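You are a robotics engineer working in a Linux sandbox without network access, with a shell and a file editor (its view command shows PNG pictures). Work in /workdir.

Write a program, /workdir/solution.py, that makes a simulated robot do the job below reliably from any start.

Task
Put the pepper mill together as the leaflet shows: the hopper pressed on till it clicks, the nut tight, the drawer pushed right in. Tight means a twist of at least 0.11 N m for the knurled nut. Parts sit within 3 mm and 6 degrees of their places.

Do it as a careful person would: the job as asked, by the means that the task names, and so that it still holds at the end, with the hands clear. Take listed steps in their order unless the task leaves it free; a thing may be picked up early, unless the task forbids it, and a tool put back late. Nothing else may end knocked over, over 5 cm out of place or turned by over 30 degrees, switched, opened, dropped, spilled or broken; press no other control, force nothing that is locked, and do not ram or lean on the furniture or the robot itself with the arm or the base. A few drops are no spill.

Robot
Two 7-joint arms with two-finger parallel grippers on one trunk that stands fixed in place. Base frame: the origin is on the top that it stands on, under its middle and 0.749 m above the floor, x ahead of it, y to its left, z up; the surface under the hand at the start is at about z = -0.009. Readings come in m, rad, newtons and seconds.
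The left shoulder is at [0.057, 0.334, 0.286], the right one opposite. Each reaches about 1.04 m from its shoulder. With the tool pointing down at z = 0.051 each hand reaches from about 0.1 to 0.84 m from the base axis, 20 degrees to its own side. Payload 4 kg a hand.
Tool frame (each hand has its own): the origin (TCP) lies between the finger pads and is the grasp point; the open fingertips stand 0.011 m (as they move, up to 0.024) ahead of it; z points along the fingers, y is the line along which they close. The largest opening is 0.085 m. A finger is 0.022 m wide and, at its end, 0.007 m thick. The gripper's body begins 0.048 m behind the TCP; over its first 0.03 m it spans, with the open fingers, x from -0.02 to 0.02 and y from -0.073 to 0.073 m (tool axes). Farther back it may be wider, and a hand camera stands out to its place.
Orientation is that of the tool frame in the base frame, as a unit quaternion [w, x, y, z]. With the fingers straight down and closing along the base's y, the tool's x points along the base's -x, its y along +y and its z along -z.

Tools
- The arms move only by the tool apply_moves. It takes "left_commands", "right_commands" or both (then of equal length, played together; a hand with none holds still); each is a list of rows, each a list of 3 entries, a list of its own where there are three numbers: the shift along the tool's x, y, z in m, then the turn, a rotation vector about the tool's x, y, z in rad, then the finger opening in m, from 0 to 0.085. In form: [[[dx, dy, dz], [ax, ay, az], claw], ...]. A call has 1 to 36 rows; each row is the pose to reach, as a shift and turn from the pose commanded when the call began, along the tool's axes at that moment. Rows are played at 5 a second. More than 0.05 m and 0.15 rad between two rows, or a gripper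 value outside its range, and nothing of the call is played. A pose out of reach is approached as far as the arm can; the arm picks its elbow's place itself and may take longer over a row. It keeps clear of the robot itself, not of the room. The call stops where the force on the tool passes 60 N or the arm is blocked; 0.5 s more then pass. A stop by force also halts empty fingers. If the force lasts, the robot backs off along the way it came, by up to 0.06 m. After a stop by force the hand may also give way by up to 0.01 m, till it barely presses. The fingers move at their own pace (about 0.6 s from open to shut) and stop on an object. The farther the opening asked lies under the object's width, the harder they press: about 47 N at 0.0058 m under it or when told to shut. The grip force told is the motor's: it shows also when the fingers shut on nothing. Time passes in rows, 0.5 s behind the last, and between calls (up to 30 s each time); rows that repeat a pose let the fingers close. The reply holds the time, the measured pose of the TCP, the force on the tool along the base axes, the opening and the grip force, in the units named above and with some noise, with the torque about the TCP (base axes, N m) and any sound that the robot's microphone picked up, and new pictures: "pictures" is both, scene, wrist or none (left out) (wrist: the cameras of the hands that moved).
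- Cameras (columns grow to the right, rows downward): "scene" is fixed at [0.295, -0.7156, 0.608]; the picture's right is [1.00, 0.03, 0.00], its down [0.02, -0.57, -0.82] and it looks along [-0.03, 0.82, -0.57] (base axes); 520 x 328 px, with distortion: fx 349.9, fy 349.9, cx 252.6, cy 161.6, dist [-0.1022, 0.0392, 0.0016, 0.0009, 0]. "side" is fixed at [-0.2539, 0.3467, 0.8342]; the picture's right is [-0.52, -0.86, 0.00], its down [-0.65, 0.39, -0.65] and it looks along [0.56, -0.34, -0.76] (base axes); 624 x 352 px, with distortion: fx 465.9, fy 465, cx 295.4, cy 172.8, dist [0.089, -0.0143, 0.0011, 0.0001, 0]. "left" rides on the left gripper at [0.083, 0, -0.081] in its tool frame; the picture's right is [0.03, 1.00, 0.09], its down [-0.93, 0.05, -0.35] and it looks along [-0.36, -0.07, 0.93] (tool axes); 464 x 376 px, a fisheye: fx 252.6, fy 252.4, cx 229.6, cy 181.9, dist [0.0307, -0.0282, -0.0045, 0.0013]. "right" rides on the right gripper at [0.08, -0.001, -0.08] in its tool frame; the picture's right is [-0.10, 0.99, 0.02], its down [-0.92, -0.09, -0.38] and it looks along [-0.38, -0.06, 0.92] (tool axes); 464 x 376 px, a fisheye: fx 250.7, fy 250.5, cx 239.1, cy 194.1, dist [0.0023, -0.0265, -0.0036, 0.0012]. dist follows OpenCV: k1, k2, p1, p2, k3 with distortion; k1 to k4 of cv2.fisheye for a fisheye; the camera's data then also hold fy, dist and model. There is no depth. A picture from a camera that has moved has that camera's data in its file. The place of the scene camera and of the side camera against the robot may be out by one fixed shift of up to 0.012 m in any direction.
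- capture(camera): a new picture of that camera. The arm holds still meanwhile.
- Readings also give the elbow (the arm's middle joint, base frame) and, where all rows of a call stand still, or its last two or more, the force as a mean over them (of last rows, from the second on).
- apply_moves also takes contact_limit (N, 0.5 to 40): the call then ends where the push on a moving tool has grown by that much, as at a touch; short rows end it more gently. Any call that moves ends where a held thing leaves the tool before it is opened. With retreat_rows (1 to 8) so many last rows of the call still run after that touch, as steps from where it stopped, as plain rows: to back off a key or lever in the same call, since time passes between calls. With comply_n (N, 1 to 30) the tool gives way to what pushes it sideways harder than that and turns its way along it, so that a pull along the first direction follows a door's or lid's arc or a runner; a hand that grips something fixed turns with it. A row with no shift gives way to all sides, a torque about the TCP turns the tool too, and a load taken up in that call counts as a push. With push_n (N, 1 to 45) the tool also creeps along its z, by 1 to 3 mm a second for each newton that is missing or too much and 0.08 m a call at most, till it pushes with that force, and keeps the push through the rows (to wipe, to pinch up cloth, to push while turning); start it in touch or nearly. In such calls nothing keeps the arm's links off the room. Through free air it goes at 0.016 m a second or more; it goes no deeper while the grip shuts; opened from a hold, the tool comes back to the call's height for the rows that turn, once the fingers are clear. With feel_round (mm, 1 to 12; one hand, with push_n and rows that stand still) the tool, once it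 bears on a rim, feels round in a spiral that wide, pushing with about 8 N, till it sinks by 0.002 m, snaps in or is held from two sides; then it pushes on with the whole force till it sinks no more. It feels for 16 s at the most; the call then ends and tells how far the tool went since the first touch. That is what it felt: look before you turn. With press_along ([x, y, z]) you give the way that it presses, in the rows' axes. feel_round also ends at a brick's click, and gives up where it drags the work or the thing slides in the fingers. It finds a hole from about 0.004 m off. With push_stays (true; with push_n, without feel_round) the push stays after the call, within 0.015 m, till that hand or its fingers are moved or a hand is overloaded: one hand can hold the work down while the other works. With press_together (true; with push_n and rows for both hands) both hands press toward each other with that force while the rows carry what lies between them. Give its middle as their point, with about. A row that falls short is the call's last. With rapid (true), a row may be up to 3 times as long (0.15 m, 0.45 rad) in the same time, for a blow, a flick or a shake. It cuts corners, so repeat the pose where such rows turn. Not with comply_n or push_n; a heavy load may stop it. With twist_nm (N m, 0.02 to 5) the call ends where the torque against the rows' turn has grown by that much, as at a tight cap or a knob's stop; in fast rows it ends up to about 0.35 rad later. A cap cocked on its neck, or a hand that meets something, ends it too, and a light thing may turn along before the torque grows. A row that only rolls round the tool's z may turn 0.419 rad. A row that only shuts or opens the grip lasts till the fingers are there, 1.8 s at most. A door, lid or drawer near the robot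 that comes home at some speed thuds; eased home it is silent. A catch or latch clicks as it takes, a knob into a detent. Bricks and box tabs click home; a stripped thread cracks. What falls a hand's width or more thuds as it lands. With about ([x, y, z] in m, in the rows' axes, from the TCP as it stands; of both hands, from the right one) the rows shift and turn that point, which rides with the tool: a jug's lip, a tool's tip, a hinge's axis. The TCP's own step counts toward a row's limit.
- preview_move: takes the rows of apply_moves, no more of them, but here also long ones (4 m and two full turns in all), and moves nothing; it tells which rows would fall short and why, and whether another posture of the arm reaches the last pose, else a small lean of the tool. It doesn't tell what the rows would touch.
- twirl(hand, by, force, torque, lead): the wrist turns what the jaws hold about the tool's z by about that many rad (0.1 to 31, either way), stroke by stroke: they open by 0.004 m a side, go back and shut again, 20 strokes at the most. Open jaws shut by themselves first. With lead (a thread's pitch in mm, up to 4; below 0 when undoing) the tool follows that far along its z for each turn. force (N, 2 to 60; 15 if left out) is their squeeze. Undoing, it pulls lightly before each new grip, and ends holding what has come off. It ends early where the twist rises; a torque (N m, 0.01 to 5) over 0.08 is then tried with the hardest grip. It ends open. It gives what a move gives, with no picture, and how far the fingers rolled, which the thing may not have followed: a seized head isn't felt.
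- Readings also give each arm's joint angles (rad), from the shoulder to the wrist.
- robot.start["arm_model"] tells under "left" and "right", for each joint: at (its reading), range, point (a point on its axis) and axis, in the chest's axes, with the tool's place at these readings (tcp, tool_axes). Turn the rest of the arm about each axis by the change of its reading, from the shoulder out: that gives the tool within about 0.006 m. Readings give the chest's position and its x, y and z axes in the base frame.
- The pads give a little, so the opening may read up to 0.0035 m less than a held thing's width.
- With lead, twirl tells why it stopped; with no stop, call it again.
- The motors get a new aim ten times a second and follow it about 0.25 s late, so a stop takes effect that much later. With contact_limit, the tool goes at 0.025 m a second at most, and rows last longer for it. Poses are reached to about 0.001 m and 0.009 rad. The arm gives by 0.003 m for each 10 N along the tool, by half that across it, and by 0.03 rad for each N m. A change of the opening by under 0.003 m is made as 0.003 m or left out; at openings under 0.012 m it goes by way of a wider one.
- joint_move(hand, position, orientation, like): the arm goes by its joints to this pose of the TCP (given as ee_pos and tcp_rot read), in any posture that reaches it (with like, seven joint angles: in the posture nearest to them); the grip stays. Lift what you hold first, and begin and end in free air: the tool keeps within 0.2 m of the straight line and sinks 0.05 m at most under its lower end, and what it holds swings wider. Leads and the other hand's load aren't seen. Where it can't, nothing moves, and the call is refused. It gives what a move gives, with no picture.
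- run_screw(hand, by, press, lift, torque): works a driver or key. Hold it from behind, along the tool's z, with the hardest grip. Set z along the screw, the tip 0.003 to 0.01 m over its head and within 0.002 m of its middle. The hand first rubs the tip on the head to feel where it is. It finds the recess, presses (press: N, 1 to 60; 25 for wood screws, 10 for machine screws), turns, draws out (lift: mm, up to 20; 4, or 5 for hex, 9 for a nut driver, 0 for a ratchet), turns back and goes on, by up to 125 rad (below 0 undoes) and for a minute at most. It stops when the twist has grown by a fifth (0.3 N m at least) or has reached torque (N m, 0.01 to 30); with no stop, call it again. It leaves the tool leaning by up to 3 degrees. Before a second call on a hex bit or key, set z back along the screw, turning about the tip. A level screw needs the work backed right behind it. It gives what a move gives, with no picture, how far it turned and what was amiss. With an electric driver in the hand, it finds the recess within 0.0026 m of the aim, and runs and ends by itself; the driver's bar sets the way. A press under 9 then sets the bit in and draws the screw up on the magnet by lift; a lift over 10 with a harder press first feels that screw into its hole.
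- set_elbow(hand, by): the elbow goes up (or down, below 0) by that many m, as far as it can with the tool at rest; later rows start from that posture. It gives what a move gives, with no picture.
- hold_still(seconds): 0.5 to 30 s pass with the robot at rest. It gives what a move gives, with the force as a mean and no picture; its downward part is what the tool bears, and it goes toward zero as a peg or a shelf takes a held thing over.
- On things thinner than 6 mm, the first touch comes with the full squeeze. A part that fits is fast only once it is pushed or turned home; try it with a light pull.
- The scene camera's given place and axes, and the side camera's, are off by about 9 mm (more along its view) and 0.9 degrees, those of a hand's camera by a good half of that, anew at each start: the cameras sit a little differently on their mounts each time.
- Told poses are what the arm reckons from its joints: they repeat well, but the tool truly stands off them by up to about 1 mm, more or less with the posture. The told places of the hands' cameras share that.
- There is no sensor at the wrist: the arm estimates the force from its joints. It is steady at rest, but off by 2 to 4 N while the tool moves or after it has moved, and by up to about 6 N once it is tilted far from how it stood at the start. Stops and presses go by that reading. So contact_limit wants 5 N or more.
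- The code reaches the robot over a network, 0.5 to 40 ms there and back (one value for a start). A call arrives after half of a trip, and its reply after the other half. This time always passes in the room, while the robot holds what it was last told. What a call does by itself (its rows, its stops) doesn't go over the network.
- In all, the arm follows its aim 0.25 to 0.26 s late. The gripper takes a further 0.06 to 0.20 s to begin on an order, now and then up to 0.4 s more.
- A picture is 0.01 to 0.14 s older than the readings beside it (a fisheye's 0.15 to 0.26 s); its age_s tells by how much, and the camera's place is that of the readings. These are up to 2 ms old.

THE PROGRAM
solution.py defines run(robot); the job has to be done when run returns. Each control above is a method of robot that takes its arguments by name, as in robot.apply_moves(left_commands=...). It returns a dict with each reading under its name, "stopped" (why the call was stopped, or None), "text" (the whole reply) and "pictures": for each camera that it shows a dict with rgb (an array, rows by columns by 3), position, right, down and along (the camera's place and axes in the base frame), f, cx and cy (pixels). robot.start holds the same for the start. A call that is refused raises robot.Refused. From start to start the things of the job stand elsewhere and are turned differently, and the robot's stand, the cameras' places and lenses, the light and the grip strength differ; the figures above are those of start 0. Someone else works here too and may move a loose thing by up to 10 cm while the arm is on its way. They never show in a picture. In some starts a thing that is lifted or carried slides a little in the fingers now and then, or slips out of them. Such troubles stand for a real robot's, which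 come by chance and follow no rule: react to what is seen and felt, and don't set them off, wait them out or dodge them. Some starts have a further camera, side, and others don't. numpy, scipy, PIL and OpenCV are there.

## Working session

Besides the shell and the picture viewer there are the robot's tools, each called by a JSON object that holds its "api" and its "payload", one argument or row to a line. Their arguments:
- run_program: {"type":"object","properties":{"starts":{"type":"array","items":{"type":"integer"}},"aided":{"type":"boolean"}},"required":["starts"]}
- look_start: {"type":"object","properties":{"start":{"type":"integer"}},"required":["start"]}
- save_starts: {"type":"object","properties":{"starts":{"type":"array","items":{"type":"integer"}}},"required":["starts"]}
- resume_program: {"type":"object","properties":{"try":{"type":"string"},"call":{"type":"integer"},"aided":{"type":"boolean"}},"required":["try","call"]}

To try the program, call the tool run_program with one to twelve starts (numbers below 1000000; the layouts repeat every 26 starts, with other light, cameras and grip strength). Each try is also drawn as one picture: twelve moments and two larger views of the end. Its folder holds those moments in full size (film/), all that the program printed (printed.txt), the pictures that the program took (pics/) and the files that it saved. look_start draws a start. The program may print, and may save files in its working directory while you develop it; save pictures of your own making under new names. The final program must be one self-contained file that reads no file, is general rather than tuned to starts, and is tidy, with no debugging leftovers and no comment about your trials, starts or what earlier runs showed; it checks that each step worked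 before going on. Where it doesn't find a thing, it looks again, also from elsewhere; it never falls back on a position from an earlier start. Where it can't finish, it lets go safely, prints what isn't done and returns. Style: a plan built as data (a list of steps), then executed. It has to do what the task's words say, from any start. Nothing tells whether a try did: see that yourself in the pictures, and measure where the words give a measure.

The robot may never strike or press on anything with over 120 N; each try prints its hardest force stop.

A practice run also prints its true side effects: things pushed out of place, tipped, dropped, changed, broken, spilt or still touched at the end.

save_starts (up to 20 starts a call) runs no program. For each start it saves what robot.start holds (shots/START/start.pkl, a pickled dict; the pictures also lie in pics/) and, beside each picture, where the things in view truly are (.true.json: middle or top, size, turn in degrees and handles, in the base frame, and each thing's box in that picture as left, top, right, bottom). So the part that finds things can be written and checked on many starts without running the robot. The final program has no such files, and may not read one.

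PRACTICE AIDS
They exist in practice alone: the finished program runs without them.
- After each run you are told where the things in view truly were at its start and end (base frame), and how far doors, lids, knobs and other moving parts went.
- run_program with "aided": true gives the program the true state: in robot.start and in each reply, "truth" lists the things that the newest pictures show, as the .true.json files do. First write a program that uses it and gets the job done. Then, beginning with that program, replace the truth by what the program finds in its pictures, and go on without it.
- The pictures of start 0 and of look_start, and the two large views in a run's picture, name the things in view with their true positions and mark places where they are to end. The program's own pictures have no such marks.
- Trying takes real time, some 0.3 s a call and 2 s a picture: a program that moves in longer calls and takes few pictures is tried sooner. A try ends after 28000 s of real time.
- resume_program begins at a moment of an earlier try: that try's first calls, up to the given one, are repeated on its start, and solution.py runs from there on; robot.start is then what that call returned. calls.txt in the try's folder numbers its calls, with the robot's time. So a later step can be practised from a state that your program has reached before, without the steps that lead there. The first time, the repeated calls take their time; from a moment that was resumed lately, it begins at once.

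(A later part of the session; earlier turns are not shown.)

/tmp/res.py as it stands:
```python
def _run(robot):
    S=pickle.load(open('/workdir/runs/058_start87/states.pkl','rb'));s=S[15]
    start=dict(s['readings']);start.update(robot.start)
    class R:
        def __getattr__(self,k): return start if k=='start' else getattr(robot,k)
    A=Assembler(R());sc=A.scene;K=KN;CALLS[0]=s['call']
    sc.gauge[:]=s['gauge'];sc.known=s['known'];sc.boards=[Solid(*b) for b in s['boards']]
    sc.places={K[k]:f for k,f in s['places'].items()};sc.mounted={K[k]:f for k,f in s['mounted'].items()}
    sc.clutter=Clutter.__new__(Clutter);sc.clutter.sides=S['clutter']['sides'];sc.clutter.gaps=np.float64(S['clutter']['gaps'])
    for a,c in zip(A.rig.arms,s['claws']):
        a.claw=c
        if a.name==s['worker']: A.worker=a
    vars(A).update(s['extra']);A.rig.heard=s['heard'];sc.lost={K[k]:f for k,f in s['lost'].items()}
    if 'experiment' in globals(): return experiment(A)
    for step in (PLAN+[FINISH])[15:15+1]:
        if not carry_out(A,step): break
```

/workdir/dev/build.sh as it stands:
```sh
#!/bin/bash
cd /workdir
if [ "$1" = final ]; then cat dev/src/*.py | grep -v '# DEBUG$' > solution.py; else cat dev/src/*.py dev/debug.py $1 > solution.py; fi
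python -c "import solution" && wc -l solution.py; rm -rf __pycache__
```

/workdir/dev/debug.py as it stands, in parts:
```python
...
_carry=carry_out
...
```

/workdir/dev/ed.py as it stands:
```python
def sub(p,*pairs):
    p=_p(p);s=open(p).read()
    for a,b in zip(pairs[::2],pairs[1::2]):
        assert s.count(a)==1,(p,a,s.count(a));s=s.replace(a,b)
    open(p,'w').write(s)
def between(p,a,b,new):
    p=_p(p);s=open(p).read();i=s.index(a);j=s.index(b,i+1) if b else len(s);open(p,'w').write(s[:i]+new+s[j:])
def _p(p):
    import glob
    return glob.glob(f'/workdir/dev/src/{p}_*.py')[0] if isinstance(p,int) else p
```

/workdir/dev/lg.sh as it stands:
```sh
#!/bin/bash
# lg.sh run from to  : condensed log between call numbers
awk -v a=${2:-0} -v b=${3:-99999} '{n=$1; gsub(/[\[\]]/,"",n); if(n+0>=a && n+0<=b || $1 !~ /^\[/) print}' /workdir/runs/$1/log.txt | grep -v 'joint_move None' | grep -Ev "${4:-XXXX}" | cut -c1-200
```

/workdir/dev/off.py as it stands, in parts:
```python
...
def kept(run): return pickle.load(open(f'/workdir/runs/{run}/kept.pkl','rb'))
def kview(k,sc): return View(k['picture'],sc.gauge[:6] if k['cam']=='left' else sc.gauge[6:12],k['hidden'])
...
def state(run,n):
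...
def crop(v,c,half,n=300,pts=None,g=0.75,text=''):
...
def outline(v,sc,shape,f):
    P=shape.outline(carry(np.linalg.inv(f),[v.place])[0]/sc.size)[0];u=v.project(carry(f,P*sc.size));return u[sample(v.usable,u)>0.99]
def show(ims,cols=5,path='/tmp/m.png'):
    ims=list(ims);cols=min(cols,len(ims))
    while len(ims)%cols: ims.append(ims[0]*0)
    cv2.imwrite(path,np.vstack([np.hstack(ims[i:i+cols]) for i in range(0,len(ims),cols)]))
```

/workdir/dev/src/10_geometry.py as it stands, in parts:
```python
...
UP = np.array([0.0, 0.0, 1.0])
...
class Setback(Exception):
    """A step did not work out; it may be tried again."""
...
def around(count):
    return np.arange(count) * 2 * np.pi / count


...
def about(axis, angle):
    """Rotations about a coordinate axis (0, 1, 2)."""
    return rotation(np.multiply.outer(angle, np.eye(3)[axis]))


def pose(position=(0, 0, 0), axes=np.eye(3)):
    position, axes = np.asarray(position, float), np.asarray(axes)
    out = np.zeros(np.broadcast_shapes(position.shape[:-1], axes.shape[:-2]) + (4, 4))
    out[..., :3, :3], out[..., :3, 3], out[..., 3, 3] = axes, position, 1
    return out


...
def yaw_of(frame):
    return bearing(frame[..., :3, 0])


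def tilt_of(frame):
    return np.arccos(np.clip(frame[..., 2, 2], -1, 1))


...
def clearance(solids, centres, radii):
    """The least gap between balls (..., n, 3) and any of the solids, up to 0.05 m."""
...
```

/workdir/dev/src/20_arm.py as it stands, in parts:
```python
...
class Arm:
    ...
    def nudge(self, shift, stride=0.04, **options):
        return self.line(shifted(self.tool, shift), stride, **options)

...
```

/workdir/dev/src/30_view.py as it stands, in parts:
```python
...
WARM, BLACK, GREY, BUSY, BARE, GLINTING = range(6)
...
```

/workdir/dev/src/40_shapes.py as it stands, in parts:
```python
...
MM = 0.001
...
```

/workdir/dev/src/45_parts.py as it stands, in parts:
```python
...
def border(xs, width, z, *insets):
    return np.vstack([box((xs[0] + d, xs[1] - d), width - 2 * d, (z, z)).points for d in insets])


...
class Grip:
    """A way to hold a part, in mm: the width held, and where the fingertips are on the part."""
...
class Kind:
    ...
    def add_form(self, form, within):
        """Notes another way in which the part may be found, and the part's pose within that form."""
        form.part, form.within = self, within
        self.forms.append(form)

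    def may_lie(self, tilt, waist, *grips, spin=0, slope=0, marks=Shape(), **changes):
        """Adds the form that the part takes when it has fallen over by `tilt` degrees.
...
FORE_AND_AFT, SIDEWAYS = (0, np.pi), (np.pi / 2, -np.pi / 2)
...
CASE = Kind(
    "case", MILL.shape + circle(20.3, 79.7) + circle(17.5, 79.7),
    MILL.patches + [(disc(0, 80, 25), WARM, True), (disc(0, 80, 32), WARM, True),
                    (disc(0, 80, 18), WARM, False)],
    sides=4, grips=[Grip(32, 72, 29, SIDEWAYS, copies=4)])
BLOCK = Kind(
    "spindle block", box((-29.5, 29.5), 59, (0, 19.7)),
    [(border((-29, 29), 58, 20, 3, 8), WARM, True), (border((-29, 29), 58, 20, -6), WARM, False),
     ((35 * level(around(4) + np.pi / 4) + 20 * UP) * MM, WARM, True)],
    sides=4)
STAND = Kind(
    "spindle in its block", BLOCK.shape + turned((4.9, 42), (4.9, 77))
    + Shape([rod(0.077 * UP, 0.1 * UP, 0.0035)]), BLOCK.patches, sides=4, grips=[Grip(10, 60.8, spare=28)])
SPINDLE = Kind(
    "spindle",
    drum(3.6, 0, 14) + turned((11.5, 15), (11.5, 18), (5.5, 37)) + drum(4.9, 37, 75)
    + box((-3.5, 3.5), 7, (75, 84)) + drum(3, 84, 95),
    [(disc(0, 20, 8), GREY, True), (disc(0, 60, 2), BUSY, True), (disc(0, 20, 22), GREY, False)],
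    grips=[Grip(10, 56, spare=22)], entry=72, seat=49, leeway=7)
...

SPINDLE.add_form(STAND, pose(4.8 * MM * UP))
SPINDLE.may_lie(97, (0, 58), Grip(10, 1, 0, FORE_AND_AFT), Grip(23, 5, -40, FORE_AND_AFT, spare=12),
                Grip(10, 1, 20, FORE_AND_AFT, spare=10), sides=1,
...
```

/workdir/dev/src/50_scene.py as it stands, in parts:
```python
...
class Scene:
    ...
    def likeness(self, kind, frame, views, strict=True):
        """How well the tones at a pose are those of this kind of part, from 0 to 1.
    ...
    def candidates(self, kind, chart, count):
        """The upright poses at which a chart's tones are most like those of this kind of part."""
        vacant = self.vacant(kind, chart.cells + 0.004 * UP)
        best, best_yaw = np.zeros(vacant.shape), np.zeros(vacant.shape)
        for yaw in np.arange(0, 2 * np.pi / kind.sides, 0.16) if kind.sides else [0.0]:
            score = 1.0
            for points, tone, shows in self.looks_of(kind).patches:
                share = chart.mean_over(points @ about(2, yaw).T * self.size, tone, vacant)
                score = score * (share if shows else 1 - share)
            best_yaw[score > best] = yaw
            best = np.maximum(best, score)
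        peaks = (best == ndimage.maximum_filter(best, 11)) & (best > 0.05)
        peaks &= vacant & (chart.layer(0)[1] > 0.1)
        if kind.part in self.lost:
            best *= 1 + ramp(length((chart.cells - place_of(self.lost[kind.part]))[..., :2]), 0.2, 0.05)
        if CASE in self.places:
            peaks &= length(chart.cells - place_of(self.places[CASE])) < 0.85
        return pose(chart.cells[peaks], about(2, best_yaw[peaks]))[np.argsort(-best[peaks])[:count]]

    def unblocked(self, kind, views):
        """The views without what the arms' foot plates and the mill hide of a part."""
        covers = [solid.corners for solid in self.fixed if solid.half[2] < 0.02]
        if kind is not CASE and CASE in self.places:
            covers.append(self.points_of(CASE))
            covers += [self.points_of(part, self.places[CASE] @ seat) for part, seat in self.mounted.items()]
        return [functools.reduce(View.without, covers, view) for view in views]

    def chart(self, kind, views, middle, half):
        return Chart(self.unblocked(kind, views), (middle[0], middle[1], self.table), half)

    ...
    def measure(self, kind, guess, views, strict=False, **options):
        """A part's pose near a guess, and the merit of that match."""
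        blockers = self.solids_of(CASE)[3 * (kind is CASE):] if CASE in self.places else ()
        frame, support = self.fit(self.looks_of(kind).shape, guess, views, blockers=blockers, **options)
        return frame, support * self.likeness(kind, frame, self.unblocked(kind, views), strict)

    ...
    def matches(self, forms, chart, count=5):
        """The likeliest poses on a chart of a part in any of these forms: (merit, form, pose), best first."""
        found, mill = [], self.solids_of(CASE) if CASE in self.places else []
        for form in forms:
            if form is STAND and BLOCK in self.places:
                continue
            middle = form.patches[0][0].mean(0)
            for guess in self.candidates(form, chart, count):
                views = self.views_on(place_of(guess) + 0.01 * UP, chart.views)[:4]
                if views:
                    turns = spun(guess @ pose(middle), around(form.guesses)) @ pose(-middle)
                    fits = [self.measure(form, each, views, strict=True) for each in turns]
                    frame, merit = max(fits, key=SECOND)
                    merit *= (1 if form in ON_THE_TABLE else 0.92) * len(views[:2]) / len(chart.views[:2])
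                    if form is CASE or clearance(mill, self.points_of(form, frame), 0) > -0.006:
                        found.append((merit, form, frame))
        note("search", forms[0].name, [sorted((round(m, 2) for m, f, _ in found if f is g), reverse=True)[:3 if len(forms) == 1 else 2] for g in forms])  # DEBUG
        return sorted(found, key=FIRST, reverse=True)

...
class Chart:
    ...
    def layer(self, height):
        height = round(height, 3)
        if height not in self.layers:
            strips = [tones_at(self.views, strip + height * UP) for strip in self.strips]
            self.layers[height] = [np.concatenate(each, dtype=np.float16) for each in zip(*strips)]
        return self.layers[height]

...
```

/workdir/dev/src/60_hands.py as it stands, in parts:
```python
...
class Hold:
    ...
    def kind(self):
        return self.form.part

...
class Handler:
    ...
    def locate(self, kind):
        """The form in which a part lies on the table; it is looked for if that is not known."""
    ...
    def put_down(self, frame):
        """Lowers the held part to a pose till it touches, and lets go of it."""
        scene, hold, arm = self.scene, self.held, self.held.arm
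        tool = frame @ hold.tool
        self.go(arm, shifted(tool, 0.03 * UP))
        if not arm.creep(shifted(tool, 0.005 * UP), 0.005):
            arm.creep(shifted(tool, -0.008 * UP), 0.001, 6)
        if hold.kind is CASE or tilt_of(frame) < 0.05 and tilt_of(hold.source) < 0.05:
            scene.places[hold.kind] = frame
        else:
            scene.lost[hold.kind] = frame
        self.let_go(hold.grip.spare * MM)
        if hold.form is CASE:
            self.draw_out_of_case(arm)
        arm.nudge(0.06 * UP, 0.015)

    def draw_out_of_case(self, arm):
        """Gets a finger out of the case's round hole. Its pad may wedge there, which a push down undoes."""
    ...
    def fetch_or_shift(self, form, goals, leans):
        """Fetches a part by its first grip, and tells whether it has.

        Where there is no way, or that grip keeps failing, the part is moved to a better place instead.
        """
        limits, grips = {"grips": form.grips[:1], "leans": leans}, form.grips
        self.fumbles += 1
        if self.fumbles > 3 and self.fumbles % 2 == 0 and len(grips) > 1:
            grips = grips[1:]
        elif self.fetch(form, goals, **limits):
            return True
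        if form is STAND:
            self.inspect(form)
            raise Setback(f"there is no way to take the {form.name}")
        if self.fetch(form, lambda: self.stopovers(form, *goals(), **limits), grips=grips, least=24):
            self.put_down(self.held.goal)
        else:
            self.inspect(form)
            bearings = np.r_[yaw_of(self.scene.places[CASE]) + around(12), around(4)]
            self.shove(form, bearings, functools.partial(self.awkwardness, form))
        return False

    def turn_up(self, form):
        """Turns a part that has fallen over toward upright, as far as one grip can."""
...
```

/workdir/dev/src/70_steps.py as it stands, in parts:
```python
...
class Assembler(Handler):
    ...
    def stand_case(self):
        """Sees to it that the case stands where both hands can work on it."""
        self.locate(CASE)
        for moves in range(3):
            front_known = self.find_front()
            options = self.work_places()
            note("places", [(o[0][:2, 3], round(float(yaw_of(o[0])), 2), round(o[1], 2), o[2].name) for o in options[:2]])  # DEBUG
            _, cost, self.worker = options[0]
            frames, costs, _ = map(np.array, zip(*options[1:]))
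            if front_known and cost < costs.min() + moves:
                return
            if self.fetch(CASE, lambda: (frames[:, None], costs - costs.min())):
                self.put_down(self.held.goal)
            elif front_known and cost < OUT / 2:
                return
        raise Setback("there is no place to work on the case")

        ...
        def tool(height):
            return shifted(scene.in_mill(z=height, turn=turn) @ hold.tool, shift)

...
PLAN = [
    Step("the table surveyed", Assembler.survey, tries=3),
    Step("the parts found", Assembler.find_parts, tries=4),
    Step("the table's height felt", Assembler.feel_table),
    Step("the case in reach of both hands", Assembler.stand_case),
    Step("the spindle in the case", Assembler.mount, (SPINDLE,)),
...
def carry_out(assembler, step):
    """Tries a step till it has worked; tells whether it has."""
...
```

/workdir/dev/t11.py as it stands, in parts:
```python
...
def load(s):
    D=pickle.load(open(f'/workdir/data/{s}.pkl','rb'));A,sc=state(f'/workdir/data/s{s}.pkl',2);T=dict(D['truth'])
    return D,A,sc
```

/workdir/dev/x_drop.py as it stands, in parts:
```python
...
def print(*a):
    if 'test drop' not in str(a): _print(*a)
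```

```bash
cd /workdir; cp -r dev/src /tmp/src_before_lying; python3 - <<'E'
exec(open('dev/ed.py').read())
sub(45,'''SPINDLE.add_form(STAND, pose(4.8 * MM * UP))
''','''CASE.may_lie(90, (0, 40), Grip(78, 52, -10, FORE_AND_AFT), sides=2, guesses=2,
             patches=[(border((-40, 40), 84, 88, 3, 8, 30), WARM, True),
                      (border((-40, 40), 92, 92, -6, -25), WARM, False)])
SPINDLE.add_form(STAND, pose(4.8 * MM * UP))
''')
sub(50,'if kind is not CASE and CASE in self.places:','if kind.part is not CASE and CASE in self.places:',
 '[3 * (kind is CASE):]','[3 * (kind.part is CASE):]',
 'if form is STAND and BLOCK in self.places:','if form is STAND and BLOCK in self.places or form in CASE.forms[1:] and self.mounted:',
 'if form is CASE or clearance(mill','if form.part is CASE or clearance(mill')
sub(60,'if hold.kind is CASE or tilt_of(frame) < 0.05 and tilt_of(hold.source) < 0.05:','if tilt_of(frame) < 0.05 and tilt_of(hold.source) < 0.05:',
 'yaw_of(self.scene.places[CASE]) + around(12)','yaw_of(self.scene.places.get(CASE, pose())) + around(12)')
sub(70,'''        self.locate(CASE)
        for moves''','''        if self.locate(CASE) is not CASE:
            self.turn_up(self.locate(CASE))
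            raise Setback("the case had fallen over")
        for moves''')
E
cat > dev/x_lying.py <<'E'
def experiment(A):
    for a in A.rig.arms: a.claw=min(a.width,0.085)
    A.worker=A.rig.arms[1];A.scene.lost[CASE]=A.scene.places[CASE]
    carry_out(A,replace(PLAN[3],tries=6)) if 0 else _carry(A,replace(PLAN[3],tries=6))
E
dev/resume.sh runs/053_start69 3 3 dev/x_lying.py
```

```text
2468 solution.py
call 101
```

{"api": "resume_program", "payload": {
  "try": "053_start69",
  "call": 169,
  "aided": true
}}

```text
start 69: the program ran to its end; ended at 1913 s after 969 calls; force stops 0; side effects: none; picture: runs/063_start69/film.png
truly, at the start (base frame, m): pepper mill case middle [0.286, 0.112, 0.04], turned -19.0 degrees; grinder spindle middle [0.197, 0.012, 0.052], turned -83.0 degrees; burr ring middle [0.162, 0.448, 0.008], turned -46.0 degrees; hopper lid middle [0.064, 0.163, 0.003], turned 83.0 degrees; crank middle [0.133, 0.106, 0.015], turned -162.0 degrees; pepper drawer middle [0.288, 0.334, 0.017], turned -136.0 degrees; brass hopper middle [0.322, 0.492, 0.015], turned -86.0 degrees; knurled nut middle [0.137, 0.333, 0.007], turned 63.0 degrees; pepper mill leaflet middle [0.552, 0.103, 0.128], turned -77.0 degrees; pillar candle middle [0.339, -0.168, 0.03], turned -47.0 degrees; brass finial middle [0.275, -0.115, 0.008], turned -92.0 degrees; spindle block middle [0.197, 0.012, 0.008], turned -87.0 degrees; brass finial middle [0.225, -0.143, 0.008], turned -63.0 degrees; brass finial middle [0.24, -0.186, 0.008], turned -48.0 degrees; wide pane middle [0.256, -0.279, 0.056], turned -3.0 degrees; brass finial middle [0.196, -0.215, 0.008], turned -103.0 degrees
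truly, at the end (base frame, m): pepper mill case middle [0.121, 0.106, 0.046], turned -58.0 degrees; grinder spindle middle [0.197, 0.01, 0.052], turned -82.0 degrees; burr ring middle [0.162, 0.448, 0.008], turned -46.0 degrees; hopper lid middle [0.064, 0.163, 0.003], turned 82.0 degrees; crank middle [0.038, 0.095, 0.015], turned 156.0 degrees; pepper drawer middle [0.288, 0.334, 0.017], turned -136.0 degrees; brass hopper middle [0.322, 0.492, 0.015], turned -86.0 degrees; knurled nut middle [0.137, 0.333, 0.007], turned 63.0 degrees; wide pane middle [0.256, -0.279, 0.056], turned -3.0 degrees; wide pane middle [0.254, -0.319, 0.056], turned -3.0 degrees; narrow pane middle [0.252, -0.359, 0.056], turned -3.0 degrees; narrow pane middle [0.25, -0.398, 0.056], turned -3.0 degrees; pane rack middle [0.253, -0.339, 0.01], turned -93.0 degrees; brass finial middle [0.196, -0.215, 0.008], turned -103.0 degrees; brass finial middle [0.24, -0.186, 0.008], turned -48.0 degrees; pillar candle middle [0.339, -0.168, 0.03], turned -47.0 degrees
the case in reach of both hands: the case was not found
the case in reach of both hands: the case was not found
the case in reach of both hands: the case was not found
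the case in reach of both hands: the case was not found
the case in reach of both hands: the case was not found
the case in reach of both hands: the case was not found
```

```bash
cd /workdir/dev; ./lg.sh 063_start69 0 999 "in hand" | head -70
```

```text
[101] == the case in reach of both hands 276.1 101
[109] search case [[]]
[109] search case [[], [0.03, 0.03]]
[124] search case [[]]
[124] search case [[], [0.08, 0.04]]
[139] search case [[]]
[139] search case [[], [0.01, 0.01]]
[151] search case [[0.04, 0.0, 0.0]]
[151] search case [[0.04, 0.0], [0.06, 0.03]]
[165] search case [[0.01, 0.0, 0.0]]
[165] search case [[0.01, 0.0], [0.02, 0.02]]
[181] search case [[0.01, 0.0]]
[181] search case [[0.01, 0.0], [0.02, 0.02]]
[192] search case [[0.01, 0.01, 0.01]]
[192] search case [[0.01, 0.01], [0.09, 0.08]]
[204] search case [[0.01, 0.0, 0.0]]
[204] search case [[0.01, 0.0], [0.04, 0.03]]
[215] search case [[0.01, 0.01, 0.01]]
[215] search case [[0.01, 0.01], [0.08, 0.07]]
[219] search case [[]]
[219] search case [[], [0.03, 0.02]]
[239] search case [[0.01, 0.0], [0.03, 0.02]]
[239] !! the case was not found
[239] == the case in reach of both hands 513.4 239
[254] search case [[]]
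[254] search case [[], [0.05, 0.03]]
[268] search case [[]]
[268] search case [[], [0.03, 0.03]]
[282] search case [[]]
[282] search case [[], [0.01, 0.01]]
[293] search case [[0.02, 0.0, 0.0]]
[293] search case [[0.02, 0.0], [0.05, 0.04]]
[306] search case [[0.01, 0.0, 0.0]]
[306] search case [[0.01, 0.0], [0.02, 0.02]]
[322] search case [[0.0]]
[322] search case [[0.0], [0.02, 0.02]]
[333] search case [[0.01, 0.01, 0.01]]
[333] search case [[0.01, 0.01], [0.1, 0.09]]
[343] search case [[0.0, 0.0]]
[343] search case [[0.0, 0.0], [0.04, 0.03]]
[354] search case [[0.01, 0.01, 0.01]]
[354] search case [[0.01, 0.01], [0.08, 0.08]]
[358] search case [[]]
[358] search case [[], [0.03, 0.02]]
[381] search case [[0.0, 0.0], [0.05, 0.04]]
[381] !! the case was not found
[381] == the case in reach of both hands 756.8 381
[390] search case [[]]
[390] search case [[], [0.05, 0.03]]
[405] search case [[]]
[405] search case [[], [0.03, 0.03]]
[419] search case [[]]
[419] search case [[], [0.01, 0.01]]
[430] search case [[0.0, 0.0, 0.0]]
[430] search case [[0.0, 0.0], [0.03, 0.02]]
[446] search case [[0.01, 0.0]]
[446] search case [[0.01, 0.0], [0.02, 0.02]]
[460] search case [[0.01, 0.0, 0.0]]
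[460] search case [[0.01, 0.0], [0.12, 0.05]]
[478] search case [[0.01, 0.01, 0.01]]
[478] search case [[0.01, 0.01], [0.09, 0.08]]
[487] search case [[0.01, 0.0]]
[487] search case [[0.01, 0.0], [0.04, 0.04]]
[497] search case [[0.01, 0.01, 0.01]]
[497] search case [[0.01, 0.01], [0.08, 0.07]]
[503] search case [[]]
[503] search case [[], [0.03, 0.02]]
[524] search case [[], [0.03, 0.02]]
[550] search case [[0.0, 0.0], [0.04, 0.04]]
[550] !! the case was not found
```

```bash
cd /workdir; cat dev/off.py; cat > /tmp/t.py <<'E'
exec(open('/workdir/dev/off.py').read())
K=kept('063_start69');A=state('053_start69',3);sc=A.scene
L=CASE.forms[1];ims=[]
V=[kview(k) for k in K[:12]]
for yaw in np.radians([32,212]):
  for i in range(0,8,2):
    f,m=sc.measure(L,pose((0.121,0.106,sc.table),about(2,yaw)),V[i:i+2],strict=True)
    print(round(np.degrees(yaw)),i,f[:2,3]*1000,round(m,2),round(sc.likeness(L,f,V[i:i+2]),2))
    if yaw<1: ims+=[(v,f) for v in V[i:i+2]]
pickle.dump(None,open('/tmp/x','wb'))
E
python3 /tmp/t.py
```

```text
import pickle,sys,glob,numpy as np,cv2
sys.path.insert(0,'/workdir/dev')
for f in sorted(glob.glob('/workdir/dev/src/*.py'))+['/workdir/dev/debug.py']: exec(compile(open(f).read(),f,'exec'))
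class Fake:
    def __init__(s,n=0): s.start=pickle.load(open(f'/workdir/shots/{n}/start.pkl','rb'))
def kept(run): return pickle.load(open(f'/workdir/runs/{run}/kept.pkl','rb'))
def kview(k,sc): return View(k['picture'],sc.gauge[:6] if k['cam']=='left' else sc.gauge[6:12],k['hidden'])
def kscene(k):
    A=Assembler(Fake());sc=A.scene;sc.gauge[:]=k['gauge'];sc.places={KN[n]:f for n,f in k['places'].items()};sc.mounted={KN[n]:f for n,f in k['mounted'].items()}
    return A,sc
def state(run,n):
    S=pickle.load(open(run if '/' in run else f'/workdir/runs/{run}/states.pkl','rb'));s=S[n]
    A=Assembler(Fake());sc=A.scene;A.rig.readings.update(s['readings'])
    sc.gauge[:]=s['gauge'];sc.known=s['known'];sc.boards=[Solid(*b) for b in s['boards']]
    sc.places={KN[k]:f for k,f in s['places'].items()};sc.mounted={KN[k]:f for k,f in s['mounted'].items()}
    sc.clutter=Clutter.__new__(Clutter);sc.clutter.sides=S['clutter']['sides'];sc.clutter.gaps=np.float64(S['clutter']['gaps'])
    for a in A.rig.arms:
        if a.name==s['worker']: A.worker=a
    return A,sc
def crop(v,c,half,n=300,pts=None,g=0.75,text=''):
    u=v.project(np.array(c,float));r=half/length(np.array(c)-v.place)*v.focal[0];k=n/2/r
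    M=np.array([[k,0,n/2-k*u[0]],[0,k,n/2-k*u[1]]])
    im=cv2.warpAffine(np.ascontiguousarray(v.rgb[:,:,::-1]),M,(n,n),flags=cv2.INTER_CUBIC)
    im=np.uint8(255*np.clip(im/max(1,np.percentile(im,99)),0,1)**g)
    for P,col in (pts or []):
        for q in P: cv2.circle(im,tuple(int(round(x*8)) for x in M@[q[0],q[1],1]),8,col,-1,cv2.LINE_AA,3)
    cv2.putText(im,text,(3,13),0,0.45,(0,0,255),1)
    return im
def outline(v,sc,shape,f):
    P=shape.outline(carry(np.linalg.inv(f),[v.place])[0]/sc.size)[0];u=v.project(carry(f,P*sc.size));return u[sample(v.usable,u)>0.99]
def show(ims,cols=5,path='/tmp/m.png'):
    ims=list(ims);cols=min(cols,len(ims))
    while len(ims)%cols: ims.append(ims[0]*0)
    cv2.imwrite(path,np.vstack([np.hstack(ims[i:i+cols]) for i in range(0,len(ims),cols)]))Traceback (most recent call last):
  File "/tmp/t.py", line 2, in <module>
    K=kept('063_start69');A=state('053_start69',3);sc=A.scene
                                                      ^^^^^^^
AttributeError: 'tuple' object has no attribute 'scene'
```

```bash
cd /workdir; cat > /tmp/t.py <<'E'
exec(open('/workdir/dev/off.py').read())
K=kept('063_start69');A,sc=state('053_start69',3);sc.gauge[:]=K[0]['gauge']
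L=CASE.forms[1];ims=[]
V=[kview(k,sc) for k in K[:12]]
for yaw in np.radians([32,212]):
  for i in range(0,8,2):
    f,m=sc.measure(L,pose((0.121,0.106,sc.table),about(2,yaw)),V[i:i+2],strict=True)
    print(round(np.degrees(yaw)),i,f[:2,3]*1000,round(m,2),round(sc.likeness(L,f,V[i:i+2]),2))
    if yaw<1: ims+=[crop(v,f[:3,3]+0.046*UP,0.11,pts=[(outline(v,sc,L.shape,f),(0,255,0))]) for v in V[i:i+2]]
show(ims,4)
E
python3 /tmp/t.py
```

```text
32 0 [121.48 104.98] 0.36 0.83
32 2 [121.47 105.86] 0.31 0.76
32 4 [121.02 107.3 ] 0.32 0.71
32 6 [121.6  104.39] 0.35 0.73
212 0 [121.58 104.72] 0.31 0.83
212 2 [121.42 106.69] 0.26 0.77
212 4 [118.56 105.64] 0.31 0.7
212 6 [121.91 104.4 ] 0.24 0.73
```

View /tmp/m.png

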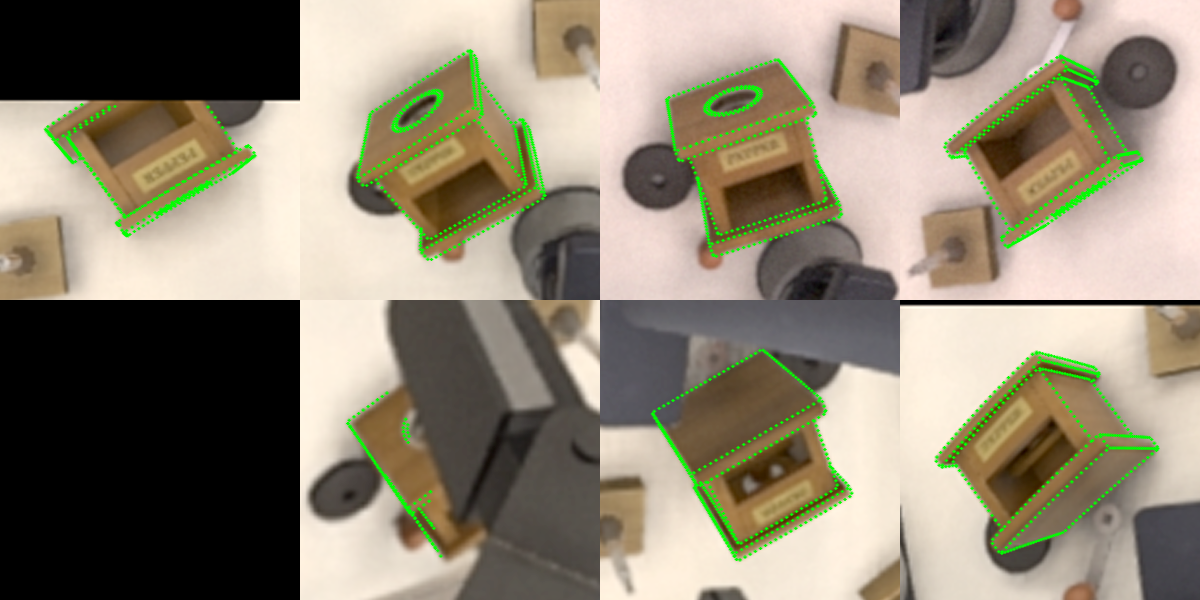

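```bash
cd /workdir; python3 - <<'E'
exec(open('dev/ed.py').read())
sub(50,'peaks &= vacant & (chart.layer(0)[1] > 0.1)','peaks &= (vacant | (kind.part is CASE and CASE in self.lost)) & (chart.layer(0)[1] > 0.1)')
E
sed -i 's/tries=6))$/tries=4))/' dev/x_lying.py
dev/resume.sh runs/053_start69 3 3 dev/x_lying.py
```

```text
2468 solution.py
call 101
```

{"api": "resume_program", "payload": {
  "try": "053_start69",
  "call": 169,
  "aided": true
}}

```text
start 69: the program ran to its end; ended at 1621 s after 824 calls; force stops 0; side effects: none; picture: runs/064_start69/film.png
truly, at the start (base frame, m): pepper mill case middle [0.286, 0.112, 0.04], turned -19.0 degrees; grinder spindle middle [0.197, 0.012, 0.052], turned -83.0 degrees; burr ring middle [0.162, 0.448, 0.008], turned -46.0 degrees; hopper lid middle [0.064, 0.163, 0.003], turned 83.0 degrees; crank middle [0.133, 0.106, 0.015], turned -162.0 degrees; pepper drawer middle [0.288, 0.334, 0.017], turned -136.0 degrees; brass hopper middle [0.322, 0.492, 0.015], turned -86.0 degrees; knurled nut middle [0.137, 0.333, 0.007], turned 63.0 degrees; pepper mill leaflet middle [0.552, 0.103, 0.128], turned -77.0 degrees; pillar candle middle [0.339, -0.168, 0.03], turned -47.0 degrees; brass finial middle [0.275, -0.115, 0.008], turned -92.0 degrees; spindle block middle [0.197, 0.012, 0.008], turned -87.0 degrees; brass finial middle [0.225, -0.143, 0.008], turned -63.0 degrees; brass finial middle [0.24, -0.186, 0.008], turned -48.0 degrees; wide pane middle [0.256, -0.279, 0.056], turned -3.0 degrees; brass finial middle [0.196, -0.215, 0.008], turned -103.0 degrees
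truly, at the end (base frame, m): pepper mill case middle [0.121, 0.106, 0.046], turned -58.0 degrees; grinder spindle middle [0.197, 0.01, 0.052], turned -82.0 degrees; burr ring middle [0.162, 0.448, 0.008], turned -46.0 degrees; hopper lid middle [0.064, 0.163, 0.003], turned 82.0 degrees; crank middle [0.038, 0.095, 0.015], turned 156.0 degrees; pepper drawer middle [0.288, 0.334, 0.017], turned -136.0 degrees; brass hopper middle [0.322, 0.492, 0.015], turned -86.0 degrees; knurled nut middle [0.137, 0.333, 0.007], turned 63.0 degrees; pepper mill leaflet middle [0.553, 0.103, 0.128], turned -77.0 degrees; spindle block middle [0.197, 0.01, 0.008], turned -86.0 degrees
the case in reach of both hands: the case was not found
the case in reach of both hands: the case was not found
the case in reach of both hands: the case was not found
the case in reach of both hands: the case was not found
```

```bash
cd /workdir/dev; ./lg.sh 064_start69 0 999 "in hand" | head -50
```

```text
[101] == the case in reach of both hands 276.1 101
[109] search case [[0.0]]
[109] search case [[0.0], [0.17, 0.06]]
[124] search case [[0.0]]
[124] search case [[0.0], [0.14, 0.08]]
[139] search case [[]]
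[139] search case [[], [0.04, 0.01]]
[151] search case [[0.03, 0.0, 0.0]]
[151] search case [[0.03, 0.0], [0.32, 0.04]]
[175] search case [[0.0, 0.0], [0.12, 0.02]]
[192] search case [[0.01, 0.0, 0.0]]
[192] search case [[0.01, 0.0], [0.03, 0.02]]
[207] search case [[0.01, 0.0, 0.0]]
[207] search case [[0.01, 0.0], [0.02, 0.02]]
[216]   cramped left 0.042 [ 0.26 -0.24  0.37] [ 0.12 -0.28  0.41]
[219]   > apply_moves None ['left hand out of reach, approached as far as the arm can']  487.7
[221]   > set_elbow None ['left hand out of reach, approached as far as the arm can']  488.5
[221]   refused left 0.008 [-0.   -0.01 -0.17 -0.02  0.18 -0.   -0.62]
[223]   > set_elbow None ['left hand out of reach, approached as far as the arm can']  489.4
[223]   refused left 0.008 [-0.   -0.01 -0.17 -0.02  0.18 -0.   -0.62]
[225]   > apply_moves None ['left hand out of reach, approached as far as the arm can']  493.5
[226] search case [[0.01, 0.01, 0.01]]
[226] search case [[0.01, 0.01], [0.17, 0.15]]
[243] search case [[0.01, 0.01, 0.0]]
[243] search case [[0.01, 0.01], [0.09, 0.08]]
[252] search case [[0.0, 0.0, 0.0]]
[252] search case [[0.0, 0.0], [0.04, 0.03]]
[256] search case [[]]
[256] search case [[], [0.03, 0.03]]
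[275] search case [[0.0, 0.0], [0.07, 0.05]]
[297] search case [[0.01, 0.0], [0.06, 0.05]]
[313] search case [[0.0], [0.07, 0.06]]
[331] search case [[0.0, 0.0], [0.04, 0.04]]
[331] !! the case was not found
[331] == the case in reach of both hands 649.0 331
[340] search case [[0.0]]
[340] search case [[0.0], [0.17, 0.07]]
[355] search case [[0.01, 0.01, 0.0]]
[355] search case [[0.01, 0.01], [0.13, 0.06]]
[370] search case [[0.0, 0.0, 0.0]]
[370] search case [[0.0, 0.0], [0.03, 0.03]]
[381] search case [[]]
[381] search case [[], [0.03, 0.01]]
[394] search case [[0.01, 0.0]]
[394] search case [[0.01, 0.0], [0.02, 0.02]]
[409] search case [[0.01, 0.01, 0.01]]
[409] search case [[0.01, 0.01], [0.09, 0.08]]
[409]   cramped left 0.022 [ 0.19 -0.23  0.36] [-0.1  -0.12  0.36]
[411]   > apply_moves None ['left hand out of reach, approached as far as the arm can']  792.6
[413]   > set_elbow None ['left hand out of reach, approached as far as the arm can']  793.5
```

```bash
cd /workdir; cat > /tmp/t.py <<'E'
exec(open('/workdir/dev/off.py').read())
K=kept('064_start69');A,sc=state('053_start69',3);sc.gauge[:]=K[0]['gauge'];sc.lost[CASE]=sc.places[CASE]
L=CASE.forms[1];ims=[]
V=[kview(k,sc) for k in K[:12]];print([k['call'] for k in K[:12]])
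for sides,guesses in((2,2),(4,4),(4,12)):
  L.sides,L.guesses=sides,guesses
  for vs in (V[0:2],V[2:4],V[6:8],V[8:12]):
    ch=sc.chart(CASE,vs,(0.12,0.1),0.1)
    c=sc.candidates(L,ch,2);m=sc.matches([L],ch,2)
    print(sides,guesses,[((f[:2,3]*1000).round(),round(np.degrees(yaw_of(f)))) for f in c],[(round(a,2),(f[:2,3]*1000).round(),round(np.degrees(yaw_of(f)))) for a,_,f in m[:1]],round(sc.measure(L,pose((0.121,0.106,sc.table),about(2,0.56)),vs,strict=True)[1],2))
E
python3 /tmp/t.py
```

```text
[104, 109, 118, 124, 134, 139, 146, 151, 161, 165, 169, 175]
2 2 [(array([122., 106.]), 128), (array([152.,  50.]), 110)] [(0.17, array([121., 105.]), 130)] 0.36
2 2 [(array([122., 110.]), 119), (array([142., 122.]), 119)] [(0.14, array([123., 109.]), -63)] 0.31
2 2 [(array([120., 100.]), 28), (array([138.,  46.]), 110)] [(0.32, array([121., 105.]), 32)] 0.35
2 2 [(array([120., 108.]), 37), (array([152.,  50.]), 110)] [(0.34, array([121., 107.]), 32)] 0.37
4 4 [(array([122., 102.]), 37), (array([154.,  46.]), 18)] [(0.34, array([122., 106.]), 32)] 0.36
4 4 [(array([120., 110.]), 28), (array([142., 122.]), 28)] [(0.28, array([121., 106.]), 32)] 0.31
4 4 [(array([120., 100.]), 28), (array([138.,  46.]), 9)] [(0.32, array([121., 105.]), 32)] 0.35
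4 4 [(array([120., 108.]), 37), (array([154.,  46.]), 18)] [(0.34, array([121., 107.]), 32)] 0.37
4 12 [(array([122., 102.]), 37), (array([154.,  46.]), 18)] [(0.34, array([122., 106.]), 32)] 0.36
4 12 [(array([120., 110.]), 28), (array([142., 122.]), 28)] [(0.28, array([121., 106.]), 32)] 0.31
4 12 [(array([120., 100.]), 28), (array([138.,  46.]), 9)] [(0.32, array([121., 105.]), 32)] 0.35
4 12 [(array([120., 108.]), 37), (array([154.,  46.]), 18)] [(0.34, array([121., 107.]), 32)] 0.37
```

```bash
cd /workdir; python3 - <<'E'
exec(open('dev/ed.py').read())
sub(45,'Grip(78, 52, -10, FORE_AND_AFT), sides=2, guesses=2,','Grip(78, 52, -10, FORE_AND_AFT), sides=4, guesses=4,')
E
sed -i 's/tries=4))$/tries=5))/' dev/x_lying.py
dev/resume.sh runs/053_start69 3 3 dev/x_lying.py
```

```text
2468 solution.py
call 101
```

{"api": "resume_program", "payload": {
  "try": "053_start69",
  "call": 169,
  "aided": true
}}

```text
start 69: the program ran to its end; ended at 639 s after 254 calls; force stops 0; side effects: mill box is still touched; picture: runs/065_start69/film.png
truly, at the start (base frame, m): pepper mill case middle [0.286, 0.112, 0.04], turned -19.0 degrees; grinder spindle middle [0.197, 0.012, 0.052], turned -83.0 degrees; burr ring middle [0.162, 0.448, 0.008], turned -46.0 degrees; hopper lid middle [0.064, 0.163, 0.003], turned 83.0 degrees; crank middle [0.133, 0.106, 0.015], turned -162.0 degrees; pepper drawer middle [0.288, 0.334, 0.017], turned -136.0 degrees; brass hopper middle [0.322, 0.492, 0.015], turned -86.0 degrees; knurled nut middle [0.137, 0.333, 0.007], turned 63.0 degrees; pepper mill leaflet middle [0.552, 0.103, 0.128], turned -77.0 degrees; pillar candle middle [0.339, -0.168, 0.03], turned -47.0 degrees; brass finial middle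 [0.275, -0.115, 0.008], turned -92.0 degrees; spindle block middle [0.197, 0.012, 0.008], turned -87.0 degrees; brass finial middle [0.225, -0.143, 0.008], turned -63.0 degrees; brass finial middle [0.24, -0.186, 0.008], turned -48.0 degrees; wide pane middle [0.256, -0.279, 0.056], turned -3.0 degrees; brass finial middle [0.196, -0.215, 0.008], turned -103.0 degrees
truly, at the end (base frame, m): pepper mill case middle [0.227, 0.178, 0.059], turned 52.0 degrees; grinder spindle middle [0.197, 0.01, 0.052], turned -82.0 degrees; burr ring middle [0.162, 0.448, 0.008], turned -46.0 degrees; hopper lid middle [0.063, 0.163, 0.003], turned 82.0 degrees; crank middle [0.038, 0.095, 0.015], turned 156.0 degrees; pepper drawer middle [0.288, 0.334, 0.017], turned -136.0 degrees; brass hopper middle [0.322, 0.492, 0.015], turned -86.0 degrees; knurled nut middle [0.137, 0.333, 0.007], turned 63.0 degrees; spindle block middle [0.197, 0.01, 0.008], turned -86.0 degrees; brass finial middle [0.275, -0.115, 0.008], turned -92.0 degrees; pepper mill leaflet middle [0.553, 0.103, 0.128], turned -77.0 degrees; brass finial middle [0.225, -0.143, 0.008], turned -63.0 degrees; pillar candle middle [0.339, -0.168, 0.03], turned -47.0 degrees; brass finial middle [0.24, -0.186, 0.008], turned -48.0 degrees; brass finial middle [0.196, -0.215, 0.008], turned -103.0 degrees; wide pane middle [0.256, -0.279, 0.056], turned -3.0 degrees
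the case in reach of both hands: the right hand did not get down to the case
the case in reach of both hands: the case had fallen over
the case in reach of both hands: the case had fallen over
the case in reach of both hands: the case had fallen over
the case in reach of both hands: the case had fallen over
```

```bash
cd /workdir/dev; ./lg.sh 065_start69 0 999 "in hand" | head -60
```

```text
[101] == the case in reach of both hands 276.1 101
[109] search case [[0.0]]
[109] search case [[0.0], [0.34, 0.07]]
[132] search case [[0.0, 0.0], [0.34, 0.02]]
[132] hold case ('right', 0.8, 78, 0.0) 0.0
[141] track case 2 0.47 [ 0.76 -0.44]
[141] search crank [[0.17, 0.0]]
[141] hold case ('right', 0.8, 78, 0.0) 0.0
[145]   err case#2 [ 1.14 -0.02  0.6 ] tilt 92 90
[150] !! the right hand did not get down to the case
[150] == the case in reach of both hands 344.3 150
[151] hold case ('right', 0.8, 78, 0.0) 0.2
[161] track case 2 0.41 [-0.36 -0.08]
[161] search crank [[0.18, 0.0]]
[161] hold case ('right', 0.8, 78, 0.0) 0.21
[165] track case 1 0.3 [1.16 1.97]
[165]   err case#2 [0.79 0.08 0.6 ] tilt 92 90
[171] grip case 82.1 81.8 [ 1.05  0.4  -4.68]
[172] bias [-1.5   0.95 -1.5 ]
[184] !! the case had fallen over
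[184] == the case in reach of both hands 394.4 184
[193] search case [[0.01, 0.0]]
[193] search case [[0.01, 0.0], [0.28, 0.05]]
[210] search case [[0.0, 0.0], [0.23, 0.02]]
[210] hold case None 14.0
[210] hold case ('right', 0.0, 78, 1.6) 0.0
[221] track case 2 0.32 [0.33 0.15]
[221] search crank [[0.29]]
[221] hold case ('right', 0.0, 78, 1.6) 0.0
[224] track case 1 0.31 [ 0.2  -0.14]
[224]   err case#2 [-0.01  0.85  0.6 ] tilt 92 90
[230] grip case 82.1 81.8 [-0.13  0.65 -0.69]
[231] bias [-0.14  0.67  0.  ]
[241] !! the case had fallen over
[241] == the case in reach of both hands 475.1 241
[249] search case [[0.01, 0.0]]
[249] search case [[0.01, 0.0], [0.36, 0.03]]
[265] search case [[0.0], [0.25, 0.0]]
[265] hold case ('right', 0.8, 78, 0.0) 0.0
[276] track case 2 0.36 [-0.11 -0.15]
[276] hold case ('right', 0.8, 78, 0.0) 0.0
[280] track case 1 0.3 [0.1  0.36]
[280]   err case#2 [0.94 0.08 0.6 ] tilt 92 90
[286] grip case 82.1 81.8 [ 2.69  0.94 -3.28]
[287] bias [-1.34  0.8  -1.36]
[297] !! the case had fallen over
[297] == the case in reach of both hands 553.2 297
[308] search case [[0.01, 0.01]]
[308] search case [[0.01, 0.01], [0.36, 0.07]]
[324] search case [[0.0, 0.0], [0.24, 0.03]]
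[324] hold case ('right', 0.65, 78, 0.0) 3.03
[335] track case 2 0.39 [-0.31  0.41]
[335] hold case ('right', 0.65, 78, 0.0) 3.07
[339] track case 1 0.3 [ 1.27 -0.1 ]
[339]   err case#2 [-0.54  0.17  0.6 ] tilt 92 90
[345] grip case 82.1 81.8 [ 0.57  0.44 -0.14]
[346] bias [-0.63  0.54  0.48]
[347]   cramped right 0.024 [0.15 0.19 0.1 ] [0.24 0.16 0.06]
[355] !! the case had fallen over
[355] cpu 29.828762396000002
```

```bash
cd /workdir/dev; grep "in hand" ../runs/065_start69/log.txt; cat > /tmp/t.py <<'E'
import pickle,cv2,numpy as np,glob
K=pickle.load(open('/workdir/runs/065_start69/kept.pkl','rb'))
ims=[np.ascontiguousarray(k['picture']['rgb'][...,::-1]) for k in K if k['call'] in(172,287,346)]
f=cv2.imread(sorted(glob.glob('/workdir/runs/065_start69/film/*'))[-1]);print(f.shape)
top=np.hstack(ims);f=cv2.resize(f,(900,int(900*f.shape[0]/f.shape[1])));f=np.pad(f,((0,0),(0,top.shape[1]-900),(0,0)))
cv2.imwrite('/tmp/m.png',np.vstack([top,f]))
E
python3 /tmp/t.py
```

```text
(400, 640, 3)
```

View /tmp/m.png

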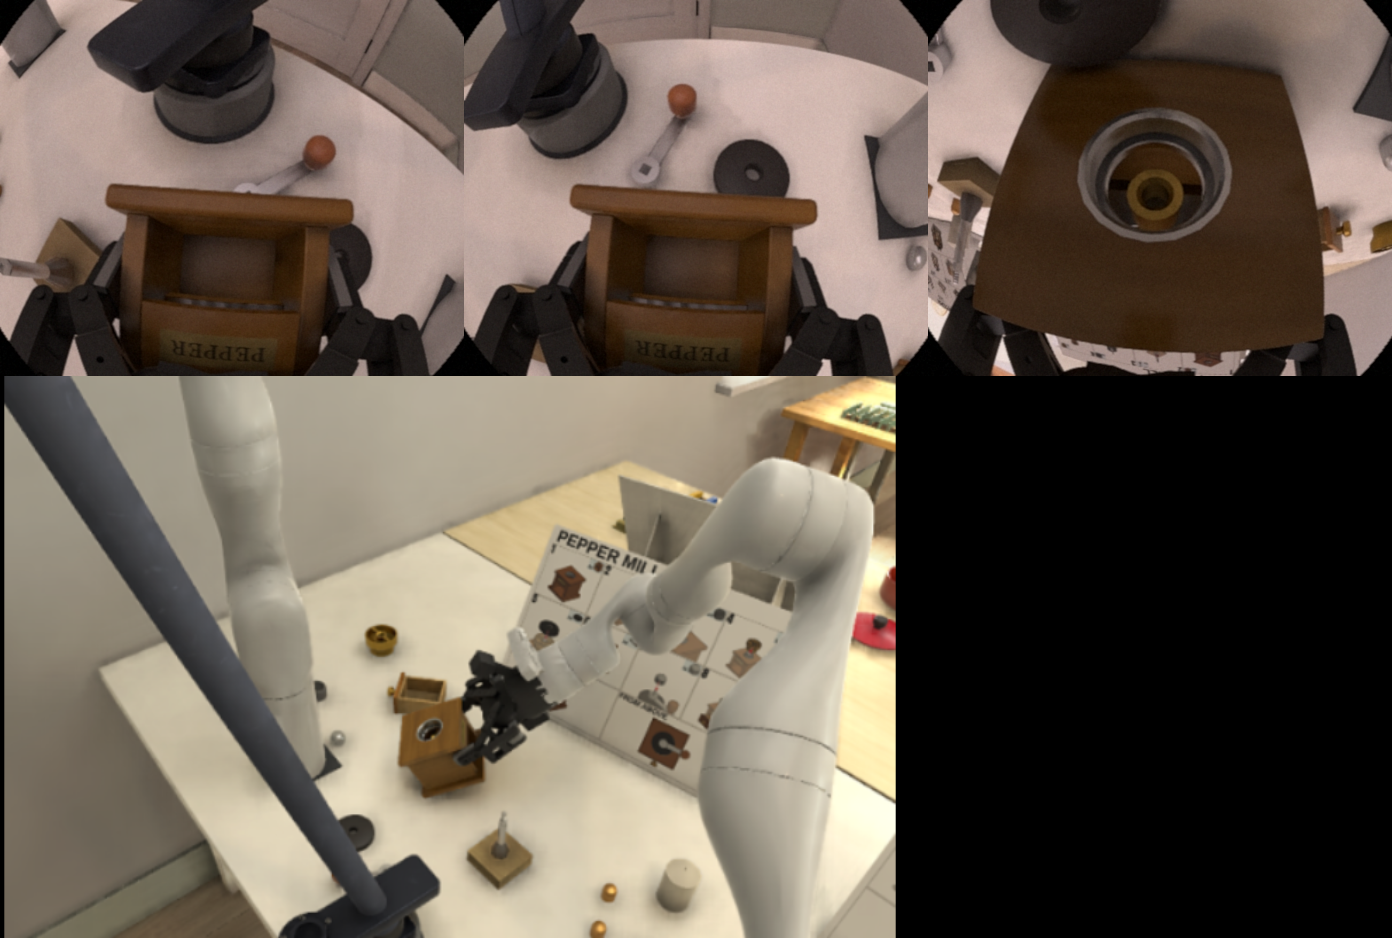

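```bash
cd /workdir; python3 - <<'E'
exec(open('dev/ed.py').read())
sub(45,'Grip(78, 52, -10, FORE_AND_AFT)','Grip(78, 58, -10, FORE_AND_AFT)')
sub(60,'''            self.draw_out_of_case(arm)
''','''            self.draw_out_of_case(arm)
        elif hold.kind is CASE:  # its top overhangs the fingers
            arm.nudge(-0.065 * arm.tool[:3, 2], 0.005)
''')
E
dev/resume.sh runs/053_start69 3 3 dev/x_lying.py
```

```text
2470 solution.py
call 101
```

{"api": "resume_program", "payload": {
  "try": "053_start69",
  "call": 169,
  "aided": true
}}

```text
start 69: the program ran to its end; ended at 462 s after 135 calls; force stops 0; side effects: none; picture: runs/066_start69/film.png
truly, at the start (base frame, m): pepper mill case middle [0.286, 0.112, 0.04], turned -19.0 degrees; grinder spindle middle [0.197, 0.012, 0.052], turned -83.0 degrees; burr ring middle [0.162, 0.448, 0.008], turned -46.0 degrees; hopper lid middle [0.064, 0.163, 0.003], turned 83.0 degrees; crank middle [0.133, 0.106, 0.015], turned -162.0 degrees; pepper drawer middle [0.288, 0.334, 0.017], turned -136.0 degrees; brass hopper middle [0.322, 0.492, 0.015], turned -86.0 degrees; knurled nut middle [0.137, 0.333, 0.007], turned 63.0 degrees; pepper mill leaflet middle [0.552, 0.103, 0.128], turned -77.0 degrees; pillar candle middle [0.339, -0.168, 0.03], turned -47.0 degrees; brass finial middle [0.275, -0.115, 0.008], turned -92.0 degrees; spindle block middle [0.197, 0.012, 0.008], turned -87.0 degrees; brass finial middle [0.225, -0.143, 0.008], turned -63.0 degrees; brass finial middle [0.24, -0.186, 0.008], turned -48.0 degrees; wide pane middle [0.256, -0.279, 0.056], turned -3.0 degrees; brass finial middle [0.196, -0.215, 0.008], turned -103.0 degrees
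truly, at the end (base frame, m): pepper mill case middle [0.298, 0.156, 0.04], turned 15.0 degrees; grinder spindle middle [0.197, 0.01, 0.052], turned -82.0 degrees; burr ring middle [0.162, 0.448, 0.008], turned -46.0 degrees; hopper lid middle [0.064, 0.163, 0.003], turned 82.0 degrees; crank middle [0.038, 0.095, 0.015], turned 156.0 degrees; pepper drawer middle [0.288, 0.334, 0.017], turned -136.0 degrees; brass hopper middle [0.322, 0.492, 0.015], turned -86.0 degrees; knurled nut middle [0.137, 0.333, 0.007], turned 63.0 degrees; spindle block middle [0.197, 0.01, 0.008], turned -86.0 degrees; brass finial middle [0.275, -0.115, 0.008], turned -92.0 degrees; brass finial middle [0.225, -0.143, 0.008], turned -63.0 degrees; pepper mill leaflet middle [0.553, 0.103, 0.128], turned -77.0 degrees; pillar candle middle [0.339, -0.168, 0.03], turned -47.0 degrees; brass finial middle [0.24, -0.186, 0.008], turned -48.0 degrees; brass finial middle [0.196, -0.215, 0.008], turned -103.0 degrees; wide pane middle [0.256, -0.279, 0.056], turned -3.0 degrees
the case in reach of both hands: the case had fallen over
```

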